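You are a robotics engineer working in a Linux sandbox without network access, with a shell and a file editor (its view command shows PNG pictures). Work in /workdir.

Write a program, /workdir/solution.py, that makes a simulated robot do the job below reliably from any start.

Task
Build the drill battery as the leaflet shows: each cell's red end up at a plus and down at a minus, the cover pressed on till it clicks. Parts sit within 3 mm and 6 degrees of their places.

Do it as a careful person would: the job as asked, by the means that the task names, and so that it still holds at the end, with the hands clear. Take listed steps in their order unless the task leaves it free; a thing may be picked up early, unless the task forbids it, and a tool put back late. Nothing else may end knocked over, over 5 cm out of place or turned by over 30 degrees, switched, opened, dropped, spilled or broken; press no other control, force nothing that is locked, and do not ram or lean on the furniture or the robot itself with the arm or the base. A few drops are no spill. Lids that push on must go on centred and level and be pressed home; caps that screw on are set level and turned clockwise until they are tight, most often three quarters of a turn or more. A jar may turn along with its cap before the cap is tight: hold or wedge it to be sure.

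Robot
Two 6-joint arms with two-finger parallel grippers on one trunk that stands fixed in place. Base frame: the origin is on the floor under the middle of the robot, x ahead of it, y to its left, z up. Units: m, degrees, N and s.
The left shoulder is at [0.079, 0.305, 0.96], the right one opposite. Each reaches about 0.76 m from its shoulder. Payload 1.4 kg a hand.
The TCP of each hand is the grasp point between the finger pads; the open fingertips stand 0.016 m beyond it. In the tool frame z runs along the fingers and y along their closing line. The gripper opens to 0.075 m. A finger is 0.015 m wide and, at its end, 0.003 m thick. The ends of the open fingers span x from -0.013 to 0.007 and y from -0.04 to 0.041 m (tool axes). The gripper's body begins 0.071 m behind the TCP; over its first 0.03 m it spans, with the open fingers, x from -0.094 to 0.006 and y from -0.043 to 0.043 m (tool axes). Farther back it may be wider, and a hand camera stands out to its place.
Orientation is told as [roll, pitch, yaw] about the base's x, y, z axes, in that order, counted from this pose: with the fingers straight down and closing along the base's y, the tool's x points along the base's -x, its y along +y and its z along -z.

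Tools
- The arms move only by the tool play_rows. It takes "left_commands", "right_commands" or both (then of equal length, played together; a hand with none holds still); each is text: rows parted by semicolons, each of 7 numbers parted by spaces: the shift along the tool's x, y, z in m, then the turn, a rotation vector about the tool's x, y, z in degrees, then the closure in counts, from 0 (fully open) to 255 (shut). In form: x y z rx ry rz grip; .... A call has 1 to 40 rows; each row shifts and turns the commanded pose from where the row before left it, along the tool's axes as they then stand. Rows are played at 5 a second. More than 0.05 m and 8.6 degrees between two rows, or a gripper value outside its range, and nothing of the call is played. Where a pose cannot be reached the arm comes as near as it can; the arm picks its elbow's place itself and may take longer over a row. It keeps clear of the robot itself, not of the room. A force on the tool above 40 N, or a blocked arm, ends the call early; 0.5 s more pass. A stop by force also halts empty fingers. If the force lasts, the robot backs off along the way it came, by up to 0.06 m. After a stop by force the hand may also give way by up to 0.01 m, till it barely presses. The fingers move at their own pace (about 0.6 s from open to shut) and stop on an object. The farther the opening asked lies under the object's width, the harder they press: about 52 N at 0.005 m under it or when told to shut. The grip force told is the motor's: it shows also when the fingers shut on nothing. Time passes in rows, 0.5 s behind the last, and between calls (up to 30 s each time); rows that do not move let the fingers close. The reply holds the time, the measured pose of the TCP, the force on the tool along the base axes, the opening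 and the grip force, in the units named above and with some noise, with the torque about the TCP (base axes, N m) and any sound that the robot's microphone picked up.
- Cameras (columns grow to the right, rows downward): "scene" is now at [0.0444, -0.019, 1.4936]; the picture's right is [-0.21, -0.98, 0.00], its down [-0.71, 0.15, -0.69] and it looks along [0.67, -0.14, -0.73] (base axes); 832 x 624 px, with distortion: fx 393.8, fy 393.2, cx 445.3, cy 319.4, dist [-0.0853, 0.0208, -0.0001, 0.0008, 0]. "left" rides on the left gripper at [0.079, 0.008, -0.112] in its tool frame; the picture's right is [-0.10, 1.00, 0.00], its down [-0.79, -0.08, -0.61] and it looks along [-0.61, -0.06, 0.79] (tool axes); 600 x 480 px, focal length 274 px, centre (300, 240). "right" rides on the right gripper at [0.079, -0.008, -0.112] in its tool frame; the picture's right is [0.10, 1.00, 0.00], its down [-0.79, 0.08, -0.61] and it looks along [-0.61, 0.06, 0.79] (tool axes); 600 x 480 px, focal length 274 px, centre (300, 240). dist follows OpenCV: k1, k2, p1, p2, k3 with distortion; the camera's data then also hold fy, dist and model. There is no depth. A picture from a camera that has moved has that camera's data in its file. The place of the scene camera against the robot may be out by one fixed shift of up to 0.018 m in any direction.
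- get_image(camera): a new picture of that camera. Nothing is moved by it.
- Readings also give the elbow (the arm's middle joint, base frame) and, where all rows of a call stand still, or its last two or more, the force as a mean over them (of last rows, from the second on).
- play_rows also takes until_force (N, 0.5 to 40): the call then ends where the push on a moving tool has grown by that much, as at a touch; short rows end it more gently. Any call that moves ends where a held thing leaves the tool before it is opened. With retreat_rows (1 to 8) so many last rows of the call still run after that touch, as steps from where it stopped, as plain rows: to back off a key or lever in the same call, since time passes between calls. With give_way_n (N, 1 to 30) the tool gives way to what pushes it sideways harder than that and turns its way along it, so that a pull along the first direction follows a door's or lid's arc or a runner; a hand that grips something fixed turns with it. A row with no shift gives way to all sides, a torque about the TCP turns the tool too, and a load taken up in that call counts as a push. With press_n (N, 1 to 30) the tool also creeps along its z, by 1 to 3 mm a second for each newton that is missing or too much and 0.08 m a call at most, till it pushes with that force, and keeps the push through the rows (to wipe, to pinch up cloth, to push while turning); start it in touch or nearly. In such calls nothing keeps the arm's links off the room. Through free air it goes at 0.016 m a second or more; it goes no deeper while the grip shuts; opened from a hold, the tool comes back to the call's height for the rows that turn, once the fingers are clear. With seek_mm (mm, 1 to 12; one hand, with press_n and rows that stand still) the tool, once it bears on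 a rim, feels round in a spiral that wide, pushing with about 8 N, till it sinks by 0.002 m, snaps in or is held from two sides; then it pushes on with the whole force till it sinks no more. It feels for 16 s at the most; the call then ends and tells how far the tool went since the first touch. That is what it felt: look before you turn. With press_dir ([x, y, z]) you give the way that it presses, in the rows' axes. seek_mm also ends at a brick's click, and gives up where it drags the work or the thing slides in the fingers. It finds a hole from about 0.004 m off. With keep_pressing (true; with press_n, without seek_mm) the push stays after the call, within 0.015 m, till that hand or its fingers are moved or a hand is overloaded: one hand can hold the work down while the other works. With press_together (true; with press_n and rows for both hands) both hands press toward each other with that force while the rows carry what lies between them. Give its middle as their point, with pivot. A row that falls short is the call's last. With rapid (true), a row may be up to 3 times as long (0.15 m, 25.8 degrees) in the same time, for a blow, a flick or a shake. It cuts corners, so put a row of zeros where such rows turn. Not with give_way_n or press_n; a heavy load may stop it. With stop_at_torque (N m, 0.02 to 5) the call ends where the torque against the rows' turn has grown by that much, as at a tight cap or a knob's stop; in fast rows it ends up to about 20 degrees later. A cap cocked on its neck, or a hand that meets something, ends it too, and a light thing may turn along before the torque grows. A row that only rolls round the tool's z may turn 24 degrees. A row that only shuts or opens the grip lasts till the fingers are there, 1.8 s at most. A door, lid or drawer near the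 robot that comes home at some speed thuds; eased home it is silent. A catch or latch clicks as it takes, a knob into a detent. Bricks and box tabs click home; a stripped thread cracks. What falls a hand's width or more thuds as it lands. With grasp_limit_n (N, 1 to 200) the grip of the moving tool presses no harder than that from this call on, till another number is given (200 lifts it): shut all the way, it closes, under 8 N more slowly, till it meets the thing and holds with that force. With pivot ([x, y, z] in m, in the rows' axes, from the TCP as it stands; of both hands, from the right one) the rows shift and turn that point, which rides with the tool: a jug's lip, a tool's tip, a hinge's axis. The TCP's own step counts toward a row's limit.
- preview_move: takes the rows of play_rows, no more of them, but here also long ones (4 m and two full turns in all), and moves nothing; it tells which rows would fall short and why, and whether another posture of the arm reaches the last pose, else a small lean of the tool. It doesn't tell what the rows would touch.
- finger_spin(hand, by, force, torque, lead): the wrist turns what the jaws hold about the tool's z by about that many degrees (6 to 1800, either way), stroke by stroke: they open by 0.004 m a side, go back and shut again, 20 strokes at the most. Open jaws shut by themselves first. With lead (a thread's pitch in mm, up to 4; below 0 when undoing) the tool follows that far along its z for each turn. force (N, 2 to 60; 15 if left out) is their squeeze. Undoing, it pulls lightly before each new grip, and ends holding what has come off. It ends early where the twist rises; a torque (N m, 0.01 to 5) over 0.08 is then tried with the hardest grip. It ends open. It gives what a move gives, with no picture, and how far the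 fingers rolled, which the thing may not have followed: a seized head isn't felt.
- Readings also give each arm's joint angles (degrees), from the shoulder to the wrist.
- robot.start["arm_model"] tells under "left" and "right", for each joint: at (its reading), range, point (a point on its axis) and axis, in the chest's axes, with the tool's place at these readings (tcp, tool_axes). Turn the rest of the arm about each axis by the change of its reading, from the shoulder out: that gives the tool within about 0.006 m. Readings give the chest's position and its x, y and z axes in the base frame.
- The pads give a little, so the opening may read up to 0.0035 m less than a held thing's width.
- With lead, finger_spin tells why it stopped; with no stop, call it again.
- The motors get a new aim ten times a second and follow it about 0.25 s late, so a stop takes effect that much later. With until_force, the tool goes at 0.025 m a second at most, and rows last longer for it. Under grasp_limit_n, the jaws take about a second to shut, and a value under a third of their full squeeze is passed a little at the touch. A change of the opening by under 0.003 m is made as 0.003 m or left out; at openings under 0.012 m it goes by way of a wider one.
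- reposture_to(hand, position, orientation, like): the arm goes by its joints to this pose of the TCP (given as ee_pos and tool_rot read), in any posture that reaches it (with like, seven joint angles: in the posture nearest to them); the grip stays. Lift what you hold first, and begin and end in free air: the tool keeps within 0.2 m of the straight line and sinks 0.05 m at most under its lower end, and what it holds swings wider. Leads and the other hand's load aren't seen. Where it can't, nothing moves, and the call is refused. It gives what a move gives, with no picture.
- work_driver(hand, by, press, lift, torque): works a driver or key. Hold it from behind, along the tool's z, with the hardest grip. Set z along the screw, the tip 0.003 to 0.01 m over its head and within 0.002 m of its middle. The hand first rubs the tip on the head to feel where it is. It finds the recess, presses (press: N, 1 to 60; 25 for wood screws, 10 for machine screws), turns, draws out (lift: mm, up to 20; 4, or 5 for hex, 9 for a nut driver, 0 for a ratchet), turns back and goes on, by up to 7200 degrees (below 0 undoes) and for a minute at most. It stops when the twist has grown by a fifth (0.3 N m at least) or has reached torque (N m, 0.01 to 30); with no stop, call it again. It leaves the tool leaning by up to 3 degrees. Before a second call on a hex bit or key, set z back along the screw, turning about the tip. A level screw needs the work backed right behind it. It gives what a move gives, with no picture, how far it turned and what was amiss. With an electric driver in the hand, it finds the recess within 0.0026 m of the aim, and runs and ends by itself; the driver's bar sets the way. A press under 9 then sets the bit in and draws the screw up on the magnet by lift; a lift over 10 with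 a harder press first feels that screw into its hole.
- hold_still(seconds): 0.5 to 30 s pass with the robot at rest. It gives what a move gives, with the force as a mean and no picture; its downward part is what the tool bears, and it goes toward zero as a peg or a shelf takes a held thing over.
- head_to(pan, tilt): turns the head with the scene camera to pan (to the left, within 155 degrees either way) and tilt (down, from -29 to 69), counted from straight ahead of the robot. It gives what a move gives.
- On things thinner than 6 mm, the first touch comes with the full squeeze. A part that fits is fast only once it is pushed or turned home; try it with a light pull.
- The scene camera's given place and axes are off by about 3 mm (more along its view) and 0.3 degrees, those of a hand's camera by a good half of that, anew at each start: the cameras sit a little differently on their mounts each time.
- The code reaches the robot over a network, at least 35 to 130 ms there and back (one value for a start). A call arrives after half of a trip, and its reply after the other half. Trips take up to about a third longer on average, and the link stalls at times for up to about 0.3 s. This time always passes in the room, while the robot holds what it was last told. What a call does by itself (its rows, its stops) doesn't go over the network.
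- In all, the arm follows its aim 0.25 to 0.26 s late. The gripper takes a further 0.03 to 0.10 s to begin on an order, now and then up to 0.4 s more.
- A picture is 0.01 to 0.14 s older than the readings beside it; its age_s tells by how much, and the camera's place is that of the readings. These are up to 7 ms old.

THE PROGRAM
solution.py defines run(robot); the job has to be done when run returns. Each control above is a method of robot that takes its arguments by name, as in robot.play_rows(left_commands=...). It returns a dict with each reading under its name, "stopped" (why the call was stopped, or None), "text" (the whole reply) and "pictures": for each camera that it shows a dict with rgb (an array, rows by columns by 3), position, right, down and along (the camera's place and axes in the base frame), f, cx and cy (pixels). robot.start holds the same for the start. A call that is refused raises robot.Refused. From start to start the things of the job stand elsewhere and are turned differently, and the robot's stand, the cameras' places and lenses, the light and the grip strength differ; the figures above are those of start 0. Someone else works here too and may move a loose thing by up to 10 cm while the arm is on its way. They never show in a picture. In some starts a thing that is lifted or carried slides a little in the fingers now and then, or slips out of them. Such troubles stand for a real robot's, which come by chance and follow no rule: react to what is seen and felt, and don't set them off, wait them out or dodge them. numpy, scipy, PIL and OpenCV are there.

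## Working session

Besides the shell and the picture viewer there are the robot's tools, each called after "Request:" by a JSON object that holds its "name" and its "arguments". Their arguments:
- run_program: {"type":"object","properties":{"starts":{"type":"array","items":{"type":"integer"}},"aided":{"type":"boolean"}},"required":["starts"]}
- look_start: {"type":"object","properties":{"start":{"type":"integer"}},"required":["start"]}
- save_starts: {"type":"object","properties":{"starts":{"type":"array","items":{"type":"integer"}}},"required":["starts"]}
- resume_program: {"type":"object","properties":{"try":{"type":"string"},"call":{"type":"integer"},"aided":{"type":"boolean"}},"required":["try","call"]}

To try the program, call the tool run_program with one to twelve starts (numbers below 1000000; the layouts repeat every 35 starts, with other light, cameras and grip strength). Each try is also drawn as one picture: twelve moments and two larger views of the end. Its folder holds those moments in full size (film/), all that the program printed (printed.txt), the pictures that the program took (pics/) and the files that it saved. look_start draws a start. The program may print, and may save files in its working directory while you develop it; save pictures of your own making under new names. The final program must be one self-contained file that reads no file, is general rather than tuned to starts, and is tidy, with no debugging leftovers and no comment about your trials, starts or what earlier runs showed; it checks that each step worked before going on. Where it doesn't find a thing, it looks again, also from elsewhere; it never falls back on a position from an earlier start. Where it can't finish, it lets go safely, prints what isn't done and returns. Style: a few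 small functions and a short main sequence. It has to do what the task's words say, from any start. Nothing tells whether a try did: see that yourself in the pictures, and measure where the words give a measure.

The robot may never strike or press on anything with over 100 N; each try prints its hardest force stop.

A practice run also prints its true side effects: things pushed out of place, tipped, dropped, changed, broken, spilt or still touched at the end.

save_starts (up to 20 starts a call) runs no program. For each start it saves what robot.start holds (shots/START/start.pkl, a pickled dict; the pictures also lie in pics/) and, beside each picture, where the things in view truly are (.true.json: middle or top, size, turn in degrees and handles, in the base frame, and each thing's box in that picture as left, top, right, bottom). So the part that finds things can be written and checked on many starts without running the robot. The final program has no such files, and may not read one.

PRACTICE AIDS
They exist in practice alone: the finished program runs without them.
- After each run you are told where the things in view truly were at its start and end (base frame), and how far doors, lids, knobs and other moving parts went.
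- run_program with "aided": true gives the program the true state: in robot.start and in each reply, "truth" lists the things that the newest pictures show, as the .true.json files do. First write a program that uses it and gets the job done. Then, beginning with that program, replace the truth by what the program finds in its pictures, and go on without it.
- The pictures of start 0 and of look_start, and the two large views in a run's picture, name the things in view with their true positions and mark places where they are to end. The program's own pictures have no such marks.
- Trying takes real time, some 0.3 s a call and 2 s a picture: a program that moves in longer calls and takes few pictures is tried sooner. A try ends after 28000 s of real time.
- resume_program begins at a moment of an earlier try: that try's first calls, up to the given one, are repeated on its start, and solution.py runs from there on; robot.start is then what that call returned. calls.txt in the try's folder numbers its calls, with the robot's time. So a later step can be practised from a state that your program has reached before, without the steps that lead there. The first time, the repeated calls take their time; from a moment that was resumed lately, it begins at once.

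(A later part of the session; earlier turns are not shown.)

View /workdir/v/b.png

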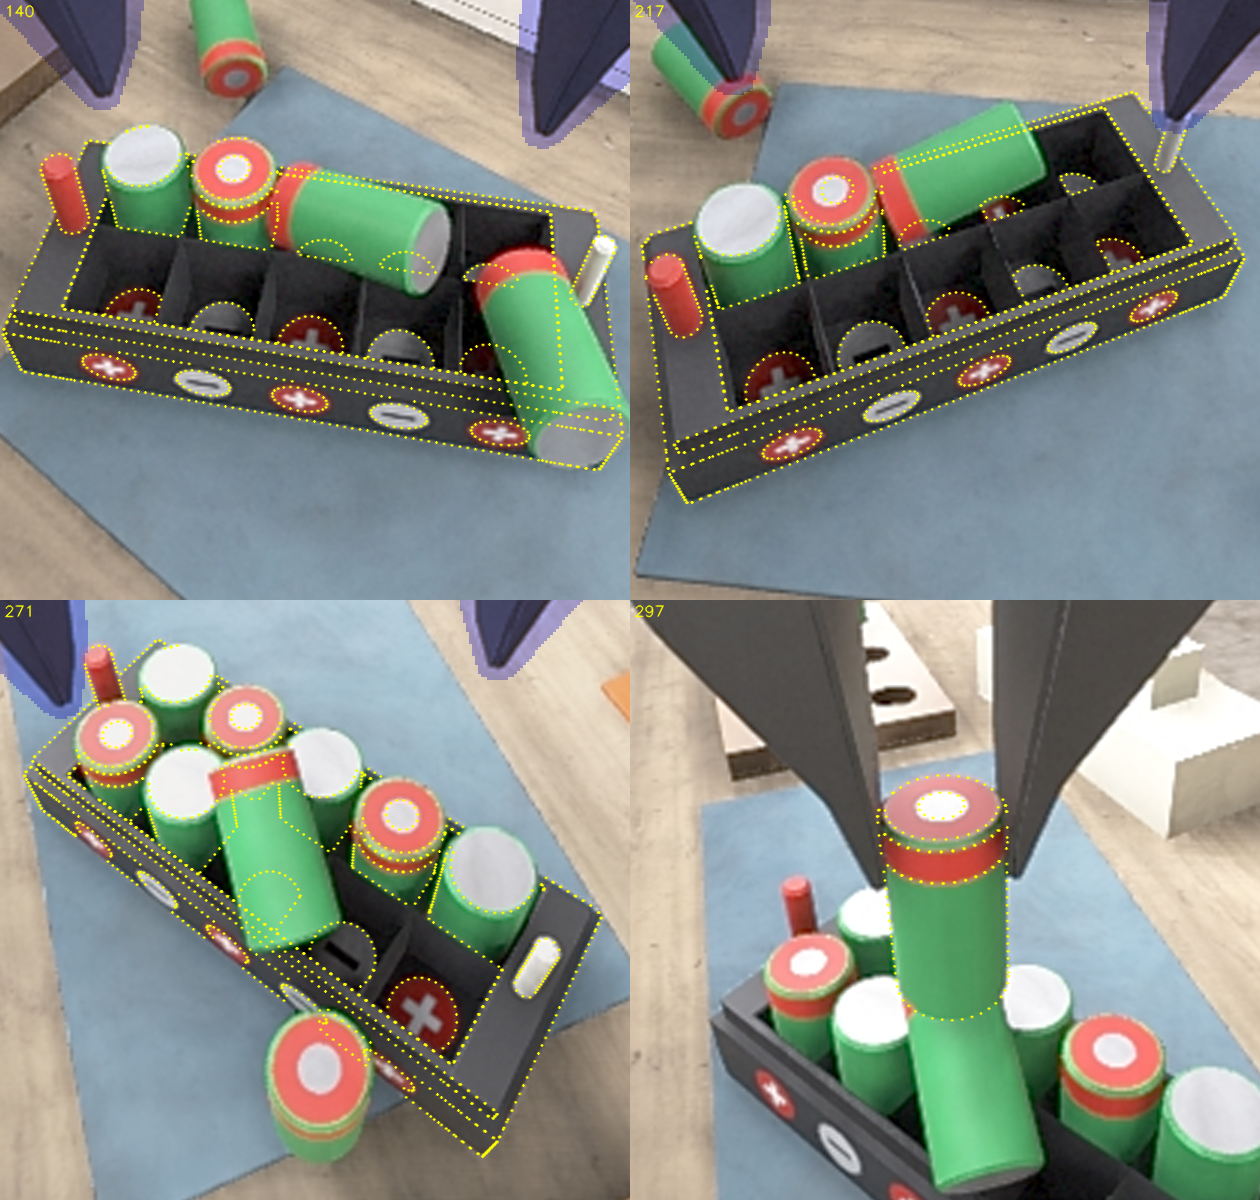

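```bash
cd /workdir && wc -l parts/*.py && cat parts/a_geometry.py parts/b_shapes.py
```

```text
  116 parts/a_geometry.py
  126 parts/b_shapes.py
  207 parts/c_vision.py
  180 parts/d_arm.py
  172 parts/e_survey.py
  143 parts/f_plan.py
  483 parts/g_job.py
   41 parts/z_debug.py
 1468 total
"""Builds the drill battery: two rows of cells, the link board, then the cover.

Poses are 4 x 4 matrices in metres; angles are in degrees; the parts' sizes are in millimetres.
"""
from collections import Counter, namedtuple
from contextlib import suppress
from copy import copy
from itertools import cycle, islice, product

import cv2
import numpy as np
from numpy.linalg import inv, norm
from scipy.optimize import least_squares
from scipy.spatial.transform import Rotation


class Setback(Exception):
    """A step did not work out."""


# ---------------------------------------------------------------- geometry

def shift(x=0.0, y=0.0, z=0.0):
    T = np.tile(np.eye(4), np.broadcast(x, y, z).shape + (1, 1))
    T[..., 0, 3], T[..., 1, 3], T[..., 2, 3] = x, y, z
    return T


def turn(axis, degrees):
    i, j = {"x": (1, 2), "y": (2, 0), "z": (0, 1)}[axis]
    angle = np.radians(degrees)
    T = np.tile(np.eye(4), np.shape(angle) + (1, 1))
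    T[..., i, i] = T[..., j, j] = np.cos(angle)
    T[..., j, i], T[..., i, j] = np.sin(angle), -np.sin(angle)
    return T


def poses_at(xs, ys, yaws):
    x, y, yaw = np.array(list(product(xs, ys, yaws))).T
    return shift(x, y) @ turn("z", yaw)


def pose(position, rotation):
    T = shift(*position)
    T[:3, :3] = rotation.as_matrix()
    return T


def twist(T):
    """A pose as six numbers: shift, then rotation vector in radians."""
    return np.concatenate([T[..., :3, 3], Rotation.from_matrix(T[..., :3, :3]).as_rotvec()], -1)


def untwist(six):
    return pose(six[:3], Rotation.from_rotvec(six[3:]))


def carry(T, points):
    return np.asarray(points) @ np.swapaxes(T[..., :3, :3], -1, -2) + T[..., None, :3, 3]


def unit(v):
    return v / (norm(v, axis=-1, keepdims=True) + 1e-12)


def yaw_of(T):
    return np.degrees(np.arctan2(T[1, 0], T[0, 0]))


def lean_of(T):
    return np.degrees(np.arccos(np.clip(T[2, 2], -1, 1)))


def upright(T):
    return lean_of(T) < 8


def level(T, z):
    return shift(T[0, 3], T[1, 3], z) @ turn("z", yaw_of(T))


def apart(A, B):
    return norm(A[:2, 3] - B[:2, 3])


# ---------------------------------------------------------------- kinematics

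DOWN = turn("y", 180)
WRIST_TO_TCP = shift(0.044, 0, 0.1663)
LOWEST = np.array([-140, -80, 27, -84, 8, -113.0])
HIGHEST = np.array([100, 112, 168, 84, 172, 113.0])


def forward(sign, q):
    """The tool's pose for joint angles q of the left (sign 1) or right (sign -1) arm."""
    q = np.moveaxis(q, -1, 0)
    return (shift(0.06, 0.3 * sign, 0.96) @ turn("z", -sign * q[0]) @ shift(0.02) @ turn("y", q[1])
            @ shift(z=0.264) @ turn("y", q[2] - 90) @ shift(0.245, 0, 0.06) @ turn("y", q[3] - 90)
            @ shift(z=-0.074) @ turn("x", sign * (q[4] - 90)) @ turn("z", sign * q[5]) @ DOWN @ WRIST_TO_TCP)


def inverse(sign, T):
    """Joint angles for tool poses; a pose beyond reach gets a stretched elbow."""
    x, y, z = np.moveaxis((T @ inv(WRIST_TO_TCP))[..., :3, 3] - [0.06, 0.3 * sign, 0.96], -1, 0)
    swing = np.degrees(np.arctan2(y, x))
    M = turn("z", -swing) @ T @ DOWN
    pitch = np.arctan2(M[..., 0, 2], M[..., 2, 2])
    out, up = np.hypot(x, y) - 0.02 + 0.074 * np.sin(pitch), z + 0.074 * np.cos(pitch)
    upper, fore = 0.264, np.hypot(0.245, 0.06)
    bend = np.arccos(np.clip((out ** 2 + up ** 2 - upper ** 2 - fore ** 2) / (2 * upper * fore), -1, 1))
    shoulder = np.arctan2(out, up) - np.arctan2(fore * np.sin(bend), upper + fore * np.cos(bend))
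    elbow = bend + np.arctan2(0.06, 0.245)
    side = np.pi / 2 - sign * np.arcsin(np.clip(M[..., 1, 2], -1, 1))
    roll = sign * np.arctan2(M[..., 1, 0], M[..., 1, 1])
    angles = [np.radians(-sign * swing), shoulder, elbow, pitch + np.pi - shoulder - elbow, side, roll]
    return np.degrees(np.stack(angles, -1))
# ---------------------------------------------------------------- shapes

Solid = namedtuple("Solid", "round frame half colour")

BLACK, PIT, GREY, SILVER = (36, 36, 40), (12, 12, 14), (65, 66, 70), (190, 190, 198)
WHITE, RED, GREEN, ORANGE = (190, 190, 195), (165, 35, 30), (22, 90, 38), (180, 80, 35)
BEIGE, SLATE, WOOD, UNKNOWN = (200, 198, 180), (85, 88, 110), (102, 85, 70), (0, 0, 0)


def box(x, y, z, colour=UNKNOWN):
    low, high = np.array([x, y, z]).T / 1000
    return Solid(False, shift(*(low + high) / 2), np.abs(high - low) / 2, colour)


def rod(x, y, z, width, colour=UNKNOWN, lying=0):
    frame = shift(*np.array([x, y, np.mean(z)]) / 1000) @ turn("x", lying)
    return Solid(True, frame, np.array([width, width, z[1] - z[0]]) / 2000, colour)


def placed(shape, T):
    return [solid._replace(frame=T @ solid.frame) for solid in shape]


def corners(shape):
    signs = np.array(list(product((1, -1), repeat=3)))
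    return np.vstack([carry(solid.frame, signs * solid.half) for solid in shape])


def lattice(solid):
    """Points all over a solid's box, 25 mm apart at most."""
    return carry(solid.frame, list(product(*[np.linspace(-h, h, int(h / 0.0125) + 2) for h in solid.half])))


def distance(points, solid):
    """How far each point lies outside the solid."""
    local = np.abs((points - solid.frame[:3, 3]) @ solid.frame[:3, :3])
    if solid.round:
        local[..., 0], local[..., 1] = np.hypot(local[..., 0], local[..., 1]), -1
    over = local - solid.half
    return norm(over.clip(0), axis=-1) + over.max(-1).clip(None, 0)


BENCH, BLOCK_HEIGHT = 0.74, 0.016
CELL_LENGTH, FLOOR, MOUTH, POST_TOP, LEDGE = 0.043, 0.004, 0.0298, 0.056, 0.0226
CENTRE = shift(z=CELL_LENGTH / 2)
FLIP = CENTRE @ turn("x", 180) @ inv(CENTRE)
LYING = shift(z=0.0112) @ turn("y", 90) @ inv(CENTRE)

Pocket = namedtuple("Pocket", "x y plus")
ROWS = [[Pocket(25 * k, 12.4 * side, (k % 2 == 0) == (side < 0)) for k in range(-2, 3)] for side in (1, -1)]


def case_shape():
    """The red post stands at -x, the white one at +x."""
    shape = [box((-61.9, 61.9), (-24.7, 24.7), (0, 3.7), PIT), box((-61.9, 61.9), (-0.6, 0.6), (0, 28.8), PIT),
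             rod(-68, 0, (29.8, 54.5), 8, RED), rod(68, 0, (29.8, 54.5), 5, (250, 250, 250))]
    shape += [box((x - 0.6, x + 0.6), (-24.7, 24.7), (0, 28.8), PIT) for x in (-37.5, -12.5, 12.5, 37.5)]
    for s in (1, -1):
        shape += [box((-77, 77), (s * 24.7, s * 30), (0, 22.6), BLACK),
                  box((s * 61.9, s * 77), (-30, 30), (0, 22.6), BLACK),
                  box((-74.2, 74.2), (s * 24.7, s * 27), (22.6, 29.8), BLACK),
                  box((s * 61.9, s * 74.2), (-27, 27), (22.6, 29.8), BLACK),
                  box((-61.9, 61.9), (s * 24.69, s * 24.7), (0, 29.79), PIT),
                  box((s * 61.89, s * 61.9), (-24.7, 24.7), (0, 29.79), PIT)]
    for x, y, plus in ROWS[0] + ROWS[1]:
        shape += [rod(x, 30.4 * np.sign(y), (13.4, 13.5), 14, RED if plus else WHITE, lying=90),
                  rod(x, y, (3.75, 3.85), 18, (110, 20, 20) if plus else GREY)]
    return shape


def cell_shape():
    return [rod(0, 0, (0, 0.1), 19.6, SILVER), rod(0, 0, (1.4, 34.8), 22.4, GREEN), rod(0, 0, (34.8, 41.4), 22.7, RED),
            rod(0, 0, (41.4, 41.5), 22.4, GREEN), rod(0, 0, (42.8, 42.9), 19.7, (215, 70, 62)), rod(0, 0, (42.9, 43), 8, SILVER)]


def board_shape():
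    shape = [box((-73.5, 73.5), (-24.8, 24.8), (0, 2), ORANGE), box((-35.6, -14.4), (-7.6, 7.6), (2, 48.7), BLACK),
             rod(-68, 0, (2, 2.1), 9.2, (70, 58, 45)), rod(68, 0, (2, 2.1), 6.2, (70, 58, 45))]
    shape += [box((x - 4, x + 4), (-17, 17), (2, 2.1), WHITE) for x in (-50, 0, 25, 50)]
    return shape + [box((-31, -19), (s * 7.6, s * 8.1), (32.6, 46.6), (200, 130, 30)) for s in (1, -1)]


def cover_shape():
    return [box((-77, 77), (-30, 30), (0, 37), BEIGE), box((-41, -9), (-13, 13), (37, 59.8), BEIGE),
            box((-37.2, -12.8), (-9.1, 9.1), (59.8, 59.9), (70, 68, 55)), box((4, 64), (-17, 17), (37, 37.1), SLATE)]


def block_shape():
    holes = [(-27, -55), (-27, 0), (-27, 55), (27, 0), (27, 55)]
    return [box((-55, 55), (-80, 80), (0, 16), (100, 76, 58))] + [rod(x, y, (16, 16.1), 25, (50, 38, 30)) for x, y in holes]


def leaflet_shape():
    """The leaning sheet with its drawings; the origin lies in the middle of its front foot."""
    drawings = [(170, 217, 106, 195), (162, 227, 6, 96), (167, 223, -93, -4), (157, 230, -192, -104),
                (22, 97, 105, 195), (27, 120, -45, 93), (41, 97, -195, -57)]
    sheet = [box((0, 302), (-210, 210), (-2, 0), (170, 160, 150))]
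    return placed(sheet + [box(d[:2], d[2:], (0, 1), GREY) for d in drawings], turn("y", -60))


Kind = namedtuple("Kind", "name shape hull")
PLUS_CELL = Kind("cell with its red end up", cell_shape(), [rod(0, 0, (0, 43), 22)])
MINUS_CELL = Kind("cell with its red end down", placed(cell_shape(), FLIP), PLUS_CELL.hull)
CASE = Kind("case", case_shape(),
            [box((-77, 77), (-30, 30), (0, 30)), rod(-68, 0, (0, 56), 8), rod(68, 0, (0, 56), 5)])
BOARD = Kind("link board", board_shape(),
             [box((-73.5, 73.5), (-25, 25), (0, 2)), box((-35.6, -14.4), (-7.7, 7.7), (2, 50))])
COVER = Kind("cover", cover_shape(),
             [box((-77, 77), (-30, 30), (0, 37)), box((-41, -9), (-13, 13), (37, 60))])
MAT = Kind("mat", [box((-75, 75), (-130, 130), (0, 3), (70, 95, 120)), box((-100, 100), (-150, 150), (-1, 0), WOOD)], [])
BLOCK = Kind("cell block", block_shape(), [box((-55, 55), (-80, 80), (0, 14))])
LEAFLET = Kind("leaflet", leaflet_shape(), placed([box((0, 305), (-215, 215), (-90, 5))], turn("y", -60)))
CELLS = (PLUS_CELL, MINUS_CELL)
SOCKET = rod(0, 0, (0, 13), 23.5)
PLATFORM = box((-300, 155), (-450, 450), (700, 900))

FINGER = np.array([(7, 0, 16), (7, 3, 16), (-8, 0, 16), (-8, 3, 16), (8, 0, -60), (8, 22, -52), (4, 26, -70),
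                   (-68, 0, -70), (-68, 8, -70), (-68, 0, -36), (-68, 8, -36)]) / 1000


def fingers(width):
    """The corners of both fingers in the tool's frame."""
    return [(FINGER + [0, width / 2, 0]) * [1, side, 1] for side in (1, -1)]


PALM = np.array(list(product((-0.094, 0.012), (-0.055, 0.055), (-0.062, -0.1))))
```

```bash
cd /workdir && cat parts/c_vision.py parts/d_arm.py
```

```text
# ---------------------------------------------------------------- fitting shapes to pictures

Edges = namedtuple("Edges", "points tangents change")
Fit = namedtuple("Fit", "pose score")
GAMMA = 2.2


def ranked(fits):
    return sorted(fits, key=lambda fit: -fit.score)


def camera_pose(picture):
    return pose(picture["position"], Rotation.from_matrix(np.c_[picture["right"], picture["down"], picture["along"]]))


class View:
    """An undistorted picture, its camera's pose, and a mask of the pixels that show the room."""

    def __init__(self, picture):
        self.pose = camera_pose(picture)
        self.focal = np.array([picture["f"], picture.get("fy", picture["f"])])
        self.centre = np.array([picture["cx"], picture["cy"]]) - 0.5
        lens = np.vstack([np.c_[np.diag(self.focal), self.centre], [0, 0, 1]])
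        rgb = np.ascontiguousarray(picture["rgb"])
        self.rgb = cv2.undistort(rgb, lens, np.array(picture.get("dist", np.zeros(5)))).astype(np.float32)
        self.free = np.pad(np.ones(np.array(rgb.shape[:2]) - 8, np.uint8), 4)

    def pixels(self, points):
        return points[..., :2] / np.maximum(points[..., 2:], 1e-3) * self.focal + self.centre

    def rays(self, uv):
        return unit(np.concatenate([(uv - self.centre) / self.focal, np.ones_like(uv[..., :1])], -1))

    def without(self, T, clouds):
        """The same view, with the hull of each cloud of points (at pose T in the base frame) masked out."""
        view = copy(self)
        view.free = self.free.copy()
        for points in clouds:
            hull = cv2.convexHull(np.rint(self.pixels(carry(inv(self.pose) @ T, points))).astype(np.int32))
            cv2.fillConvexPoly(view.free, hull, 0)
            cv2.polylines(view.free, [hull], True, 0, 5)
        return view

    def on_level(self, uv, z):
        """The point at height z that shows at a pixel."""
        ray = self.pose[:3, :3] @ self.rays(np.asarray(uv, float))
        return self.pose[:3, 3] + ray * (z - self.pose[2, 3]) / min(ray[2], -0.01)


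def lookup(image, uv):
    u, v = np.moveaxis(np.rint(uv).astype(int), -1, 0)
    return image[v.clip(0, image.shape[0] - 1), u.clip(0, image.shape[1] - 1)]


def cast(solids, rays):
    """Distance to, and shaded colour of, the first solid on each ray from the origin."""
    depth, colour = np.full(len(rays), np.inf), np.tile(np.array(WOOD, float), (len(rays), 1))
    for solid in solids:
        eye, way = inv(solid.frame)[:3, 3], rays @ solid.frame[:3, :3] + 1e-12
        a, b = (-solid.half - eye) / way, (solid.half - eye) / way
        near, far = np.minimum(a, b), np.maximum(a, b)
        if solid.round:
            flat = (way[:, :2] ** 2).sum(1)
            middle = -way[:, :2] @ eye[:2] / flat
            square = middle ** 2 - (eye[:2] @ eye[:2] - solid.half[0] ** 2) / flat
            chord = np.sqrt(np.abs(square)) * np.sign(square)
            near[:, :2], far[:, :2] = (middle - chord)[:, None], (middle + chord)[:, None]
        t = near.max(1)
        hit = (t < far.min(1)) & (t > 0) & (t < depth)
        depth[hit] = t[hit]
        colour[hit] = np.outer(np.where((near[hit, 2] == t[hit]) | solid.round, 1, 0.6), solid.colour)
    return depth, colour


def outline(solid, eye, gap):
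    """Points along a solid's edges as seen from eye, and the edges' directions there."""
    def line(a, b):
        count = int(norm(b - a) / gap + 0.37)
        return a + np.outer((np.arange(count) + 0.5) / max(count, 1), b - a), np.tile(unit(b - a), (count, 1))

    half, thick = solid.half, solid.half[2] > 2e-4
    if solid.round:
        angles = np.linspace(0, 2 * np.pi, int(2 * np.pi * half[0] / gap) + 2, endpoint=False)
        ring = np.c_[np.cos(angles), np.sin(angles), 0 * angles]
        parts = [(half * (ring + [0, 0, end]), np.cross([0, 0, 1], ring)) for end in ((1, -1) if thick else (0,))]
        x, y, _ = carry(inv(solid.frame), [eye])[0]
        for a in np.arctan2(y, x) + np.array([1, -1]) * np.arccos(half[0] / max(np.hypot(x, y), half[0])):
            parts.append(line(half * [np.cos(a), np.sin(a), -1], half * [np.cos(a), np.sin(a), 1]))
    else:
        ends = [(np.roll([-1, u, v], k), np.roll([1, u, v], k)) for k, u, v in product(range(3), (1, -1), (1, -1))]
        parts = [line(half * a, half * b) for a, b in ends if thick or a[2] > 0]
    points, tangents = (np.vstack(column) for column in zip(*parts))
    return carry(solid.frame, points), tangents @ solid.frame[:3, :3].T


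def project(view, T, points, tangents):
    """The pixels of edge points, and the edges' normals in the picture."""
    uv = view.pixels(carry(T, points))
    along = unit(view.pixels(carry(T, points + 1e-4 * tangents)) - uv)
    return uv, np.c_[-along[:, 1], along[:, 0]]


def visible_edges(view, shape, T, others, gap):
    """The shape's edge points that show at pose T (camera frame), with the change of colour across each."""
    points, tangents = (np.vstack(column) for column in zip(*[outline(s, inv(T)[:3, 3], gap) for s in shape]))
    uv, normal = project(view, T, points, tangents)
    seen, solids = carry(T, points), placed(shape, T) + list(others)
    i = np.flatnonzero((lookup(view.free, uv) > 0) & (seen[:, 2] > 0.02))
    i = i[cast(solids, unit(seen[i]))[0] > norm(seen[i], axis=1) - 4e-4]
    across = uv[i] + np.array([-1.8, -0.3, 0.3, 1.8])[:, None, None] * normal[i]
    colour = cast(solids, view.rays(across).reshape(-1, 3))[1].reshape(4, -1, 3)
    steps = np.diff(np.log(colour + 20), axis=0)
    keep = (np.abs(steps[::2]).max((0, 2)) < 0.5) & (colour.min((0, 2)) > 0) & (norm(steps[1], axis=1) > 0.4)
    change = steps[1][keep]
    hue = change - change.mean(1, keepdims=True)
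    return Edges(points[i[keep]], tangents[i[keep]], np.where(norm(hue, axis=1, keepdims=True) > 0.5, hue, change))


def find_edges(view, edges, T, reach):
    """For each edge point, where along its normal the picture's edge lies, and how plain it is."""
    uv, normal = project(view, T, edges.points, edges.tangents)
    steps = np.arange(-reach - 2, reach + 2.01, 0.5)
    grid, along = uv[:, None] + steps[:, None] * normal[:, None], (normal[:, ::-1] * [1, -1])[:, None]
    rgb = np.mean([cv2.remap(view.rgb, np.float32(grid + k * along), None, cv2.INTER_CUBIC)
                   for k in (-1.2, 0, 1.2)], 0).clip(0)
    profile = np.einsum("nsc,nc->ns", np.log(rgb + 20), unit(edges.change))
    rise, rows = profile[:, 6:-2] - profile[:, 2:-6], np.arange(len(uv))
    best = np.argmax(np.minimum(rise, 0.6) * (1 - 0.5 * (steps[4:-4] / reach) ** 2) + 0.05 * rise, 1)
    light = 1000 * (rgb / 255) ** GAMMA
    light -= light.mean(2, keepdims=True) * (np.abs(edges.change.sum(1)) < 1e-6)[:, None, None]
    for _ in range(3):
        window = light[rows[:, None], best[:, None] + np.arange(9)]
        gain = np.einsum("nsc,nc->ns", np.diff(window, axis=1), unit(window[:, 7] - window[:, 1]))
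        gain = np.maximum(gain - 0.25 * gain.max(1, keepdims=True), 0) + 1e-6
        exact = best + gain @ (np.arange(8) - 3.5) / gain.sum(1)
        best = np.rint(exact).astype(int).clip(0, rise.shape[1] - 1)
    plain = (rise[rows, best] / np.clip(0.5 * norm(edges.change, axis=1), 0.3, 0.5)).clip(0, 1)
    return uv + (exact / 2 - reach)[:, None] * normal, normal, plain


def refine(view, shape, T, prior, slack, others=(), gap=0.002, reaches=(6, 4, 3, 2, 2)):
    """Pulls pose T (camera frame) onto the picture's edges; the score is the share of edges found."""
    stiffness = 1 / np.array(slack) ** 2
    for k, reach in enumerate(reaches):
        if k % 2 == 0:
            edges = visible_edges(view, shape, T, others, gap)
        if len(edges.points) < 12:
            return Fit(T, 0.0)
        goal, normal, plain = find_edges(view, edges, T, reach)
        for scale in (reach / 2, reach / 3, reach / 5):
            trials = np.array([T] + [T @ untwist(1e-5 * step) for step in np.eye(6)])
            misses = ((goal - view.pixels(carry(trials, edges.points))) * normal).sum(-1)
            slopes, weight = (misses[0] - misses[1:]) / 1e-5, plain ** 2 / (1 + (misses[0] / scale) ** 2) ** 2
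            pull = slopes @ (weight * misses[0]) + stiffness * twist(inv(T) @ prior)
            T = T @ untwist(np.linalg.solve(slopes * weight @ slopes.T + np.diag(stiffness), pull))
    return Fit(T, float(np.mean(plain * np.exp(-(misses[0] / 0.9) ** 2))))


def tones(rgb):
    """Logarithmic colours, in which hue counts for more than brightness."""
    logs = cv2.GaussianBlur(np.log((np.float32(rgb) + 20) / 100), (0, 0), 0.7)
    return logs - 0.5 * logs.mean(2, keepdims=True)


def correlation(picture, free, drawing, drawn):
    """How like a drawing is to each part of a picture, where the masks free and drawn are both set."""
    def total(a, b):
        return cv2.matchTemplate(np.float32(a), np.float32(b), cv2.TM_CCORR)

    a, b, count = picture * free[..., None], drawing * drawn[..., None], total(free, drawn) + 1e-3
    sums = np.array([[total(a[..., c], drawn), total(free, b[..., c])] for c in range(3)]) / np.sqrt(count.clip(1))
    squares = np.array([total((a * a).sum(2), drawn), total(free, (b * b).sum(2))]) - (sums ** 2).sum(0)
    common = total(a, b) - sums.prod(1).sum(0)
    return common * np.sqrt(count.clip(0) / (drawn.sum() + 1) / squares.clip(0.01).prod(0))


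def match(view, shape, guesses, span, step):
    """Draws the shape at each guess (camera frame) and slides that over the picture by up to span pixels."""
    reach, points, fits = int(span / step) + 1, corners(shape), []
    rgb, free = (cv2.resize(a, None, fx=1 / step, fy=1 / step, interpolation=cv2.INTER_AREA) for a in (view.rgb, view.free))
    picture, free = np.pad(tones(rgb), [[reach] * 2, [reach] * 2, [0, 0]]), np.pad(free, reach)
    for T in guesses:
        uv = view.pixels(carry(T, points)) / step
        (left, top), (right, bottom) = np.clip([uv.min(0) - 2, uv.max(0) + 3], 0, rgb.shape[1::-1]).astype(int)
        if min(right - left, bottom - top) < 5:
            continue
        grid = (np.dstack(np.meshgrid(np.arange(left, right), np.arange(top, bottom))) + 0.5) * step - 0.5
        depth, colour = cast(placed(shape, T), view.rays(grid.reshape(-1, 2)))
        colour[colour.max(1) == 0] = WOOD
        drawn = cv2.dilate(np.uint8(depth < np.inf).reshape(grid.shape[:2]), np.ones((5, 5)))
        window = np.s_[top:bottom + 2 * reach, left:right + 2 * reach]
        scores = correlation(picture[window], free[window], tones(colour.reshape(*drawn.shape, 3)), drawn)
        _, score, _, where = cv2.minMaxLoc(scores)
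        old, new = view.rays(grid.mean((0, 1)) + np.array([[reach, reach], where]) * step - reach * step)
        fits.append(Fit(untwist(np.r_[0, 0, 0, np.cross(old, new)]) @ T, score))
    if not fits:
        raise Setback("a part is out of sight")
    return ranked(fits)


def likeness(view, shape, T, points):
    """How well the shape at T (camera frame) explains the picture round the given points of it."""
    uv = view.pixels(carry(T, points))
    grid = np.dstack(np.meshgrid(*[np.arange(low, high) for low, high in zip(uv.min(0), uv.max(0))]))
    drawing = cast(placed(shape, T), view.rays(grid.reshape(-1, 2)))[1].reshape(*grid.shape[:2], 3)
    free = lookup(view.free, grid)
    return correlation(tones(lookup(view.rgb, grid)), free, tones(drawing), free)[0, 0]
# ---------------------------------------------------------------- an arm

SHOULDER = np.array([0, 1.0, 0, 0, 0, 0])
DRAG = np.array([0.58, 1.1, 1.1, 1.33, 1.1, 0.93])
BACKLASH = np.array([0.16, 0.08, 0.03, 0.05, 0.11, 0.08])
LEAST_STEP = np.array([0.2, 0.55, 0.45, 0.15, 0.12, 0.12])
SCATTER = np.array([0.13, 0.3, 0.3, 0.17, 0.13, 0.13])
STIFFNESS = np.radians([80, 80, 80, 10, 10, 10])
ERROR_SPREAD = np.r_[0.7, 1, 1, 4, 3, 3, [0.015] * 3, [0.002] * 3]
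PARKED = np.array([-50, -5, 103, 72, 90, 0.0])
WIDEST = 0.075


def drag(q):
    """How far each joint trails its aim; the shoulder's friction grows with its load."""
    return DRAG + 0.9 * np.sin(np.radians(q[1])) * SHOULDER


class Arm:
    """Moves one arm despite its joints' friction, and learns how far its readings are off.

    q holds the joint angles, way the sense in which each joint last moved, and aim the angles last commanded;
    bias is the part of their difference that friction does not explain.
    errors holds six joint offsets, a shift of the arm's base and a shift of its camera.
    load is the thing in the fingers, and held its pose in the tool's frame.
    shunned lists postures that led to setbacks.
    """

    def __init__(self, robot, side):
        self.robot, self.side, self.sign = robot, side, 1 if side == "left" else -1
        self.way, self.bias, self.closure = np.zeros(6), np.array([0, -0.3, -0.25, -0.1, 0, 0]), 0
        self.load, self.held, self.heard, self.shunned = None, None, "", []
        self.read(robot.start)
        self.aim = self.q.copy()
        self.mount = inv(forward(self.sign, self.q)) @ camera_pose(robot.start["pictures"][side])
        self.mount[:3, 3] = 0.079, 0.0077 * self.sign, -0.1125
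        self.errors, self.sightings, self.centrings = np.zeros(12), [], []

    def read(self, reply):
        turned = Rotation.from_euler("xyz", reply[self.side + "_tool_rot"], degrees=True)
        self.q = inverse(self.sign, pose(reply[self.side + "_ee_pos"], turned) @ DOWN) - self.way * BACKLASH
        self.width = reply[self.side + "_width"]
        self.heard += reply["text"]
        self.reply = reply  #DBG

    def tool(self, q=None):
        return shift(*self.errors[6:9]) @ forward(self.sign, (self.q if q is None else q) + self.errors[:6])

    def eye(self):
        return shift(*self.errors[9:]) @ self.mount

    def joints(self, T):
        return inverse(self.sign, shift(*-self.errors[6:9]) @ T) - self.errors[:6]

    def cargo(self):
        """Points all over each solid of the load, in the tool's frame."""
        return [lattice(solid) for solid in self.load.hull(self.held)] if self.load else []

    def look(self):
        view = View(self.robot.get_image(camera=self.side)["pictures"][self.side])
        view.pose = self.tool() @ self.eye()
        return view

    def calibrate(self):
        """Fits the errors to where things were seen, and to held things lying midway between the fingers."""
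        def misfit(errors):
            self.errors = errors
            seen = twist(inv(known) @ self.tool(q) @ self.eye() @ found) / spread
            aside = [(self.eye() @ point)[1] / 3e-4 for point in self.centrings]
            return np.r_[np.arcsinh(seen.ravel()), aside, errors / ERROR_SPREAD]

        q, found, known, spread = (np.array(column) for column in zip(*self.sightings))
        self.errors = least_squares(misfit, self.errors, x_scale=ERROR_SPREAD).x

    def play(self, aims):
        """Commands the joint angles row by row, halving rows that are too long."""
        route = np.array([self.aim, *aims])
        while True:
            poses = forward(self.sign, route)
            steps = twist(inv(poses[:-1]) @ poses[1:]) * np.repeat([1, 180 / np.pi], 3)
            long = np.flatnonzero((norm(steps[:, :3], axis=1) > 0.045) | (norm(steps[:, 3:], axis=1) > 8))
            if not len(long):
                break
            route = np.insert(route, long + 1, (route[long] + route[long + 1]) / 2, axis=0)
        for first in range(0, len(steps), 40):
            stopped = self.send(steps[first:first + 40], route[min(first + 40, len(steps))])
            if stopped:
                raise Setback("the %s arm %s" % (self.side, stopped))

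    def send(self, steps, aim, **options):
        """Plays rows that end at the aim; returns why they were stopped, if they were."""
        rows = [" ".join("%.6f" % value for value in step) + " %d" % self.closure for step in steps]
        reply = self.robot.play_rows(**{self.side + "_commands": ";".join(rows)}, **options)
        self.read(reply)
        self.aim = self.q.copy() if reply["stopped"] else aim
        trace("play", self, self.aim, len(rows))  #DBG
        return reply["stopped"]

    def anchor(self):
        """Commands the present pose outright, since a stop of either arm or a seek shifts what is commanded."""
        q = self.q.clip(LOWEST, HIGHEST)
        T = forward(self.sign, q) @ inv(DOWN)
        angles = Rotation.from_matrix(T[:3, :3]).as_euler("xyz", degrees=True)
        self.read(self.robot.reposture_to(hand=self.side, position=T[:3, 3].tolist(), orientation=angles.tolist(),
                                          like=np.insert(q, 2, 0).tolist()))
        self.aim = q

    def follow(self, path, kick=0.0, free=True):
        """Moves along joint angles, leading each joint by its drag; a move through free air teaches the bias."""
        start, aims = self.q, []
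        moving = np.abs(path - start).max(0) > 0.1
        for before, after in zip([start, *path], path):
            self.way = np.where(moving & (after != before), np.sign(after - before), self.way)
            lead = self.way * drag(after)
            aims.append(self.bias + np.where(moving, after + lead, start + 0.3 * lead))
        self.play([aims[0] + kick * moving * self.way * drag(start), *aims[1:], aims[-1]])
        slid = self.way * (self.q - [start, *path][-min(len(path) + 1, 5)]) > 0.4
        trace("follow", self, start, path[-1], self.way * moving, slid & free)  #DBG
        self.bias += 0.2 * free * slid * (path[-1] - self.q).clip(-0.5, 0.5)

    def glide(self, goal, pace=0.012, free=True):
        """Moves the tool straight to the goal, by pace metres a row at most."""
        here = self.tool()
        step = twist(inv(here) @ goal)
        count = int(max(norm(step[:3]), 0.2 * norm(step[3:])) / pace) + 1
        line = np.array([here @ untwist(step * k / count) for k in range(1, count + 1)])
        self.follow(self.joints(line).clip(LOWEST - 2, HIGHEST + 2), free=free)

    def rise(self, height, pace=0.012):
        self.glide(shift(z=height) @ self.tool(), pace, free=False)

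    def arc(self):
        """For each metre that the shoulder alone raises the load: how the load moves, and how the joints turn."""
        step = twist(inv(self.tool() @ self.held) @ self.tool(self.q + 0.1 * SHOULDER) @ self.held)
        return step / step[2], 0.1 * SHOULDER / step[2]

    def dip(self, depth):
        """Lowers the load by the shoulder alone, which keeps it to a known arc."""
        self.follow(self.q - np.outer([0.6, 1], depth * self.arc()[1]), free=False)

    def settle(self, goal, held, weights, tolerance):
        """Nudges as few joints as will do, till the held frame lies near the goal; returns how many nudges it took."""
        kick = np.array([0.2, 0.1, 0.1, 0.2, 0.2, 0.2])
        for nudges in range(7):
            misses = twist(inv(goal) @ self.tool(self.q + np.eye(7, 6, -1) * 0.1) @ held) @ weights.T
            trace("settle", self, misses[0])  #DBG
            if norm(misses[0]) < tolerance * (1 + nudges / 8):
                break
            slopes, choices = (misses[1:] - misses[0]).T / 0.1, []
            for used in map(np.array, list(product((0, 1), repeat=6))[1:]):
                lever = slopes * used
                step = -np.linalg.solve(lever.T @ lever + np.eye(6) * 1e-8, lever.T @ misses[0])
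                step = np.sign(step) * np.abs(step).clip(LEAST_STEP, 3) * used
                choices.append((norm(misses[0] + slopes @ step) ** 2 + norm(SCATTER * lever) ** 2, step))
            start, step = self.q, min(choices, key=lambda choice: choice[0])[1]
            self.follow(np.array([start + step]), kick, free=False)
            kick += 0.12 * ((self.q - start) * step < 0.3 * step ** 2)
        return nudges

    def push(self, point, force):
        """Bears down with force newtons on a point fixed to the tool, by offsetting the soft joints' aims; eases off."""
        heights = (self.tool(self.q + np.eye(7, 6, -1) * 0.1) @ [*point, 1])[:, 2]
        offset = force * (heights[0] - heights[1:]) / np.radians(0.1) / STIFFNESS
        self.way, rest = np.sign(offset), self.q + self.bias
        aim = rest + offset + np.clip(offset, -drag(self.q), drag(self.q))
        self.play([*np.linspace(self.aim, aim, 6)[1:], aim, aim, *np.linspace(aim, rest, 4)])

    def feel(self):
        """Bears down lightly on the load and feels round; tells whether it sank in."""
        return self.send(np.zeros((2, 6)), self.aim, press_n=8, seek_mm=4, press_dir=(-self.tool()[2, :3]).tolist())

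    def parked(self):
        return np.abs(self.q - PARKED).max() < 8

    def set_opening(self, opening):
        self.closure = int(round(255 * (1 - min(opening, WIDEST) / WIDEST)))

    def grip(self, opening):
        self.set_opening(opening)
        self.play([self.q + self.bias + 0.3 * self.way * drag(self.q)] * 2)
```

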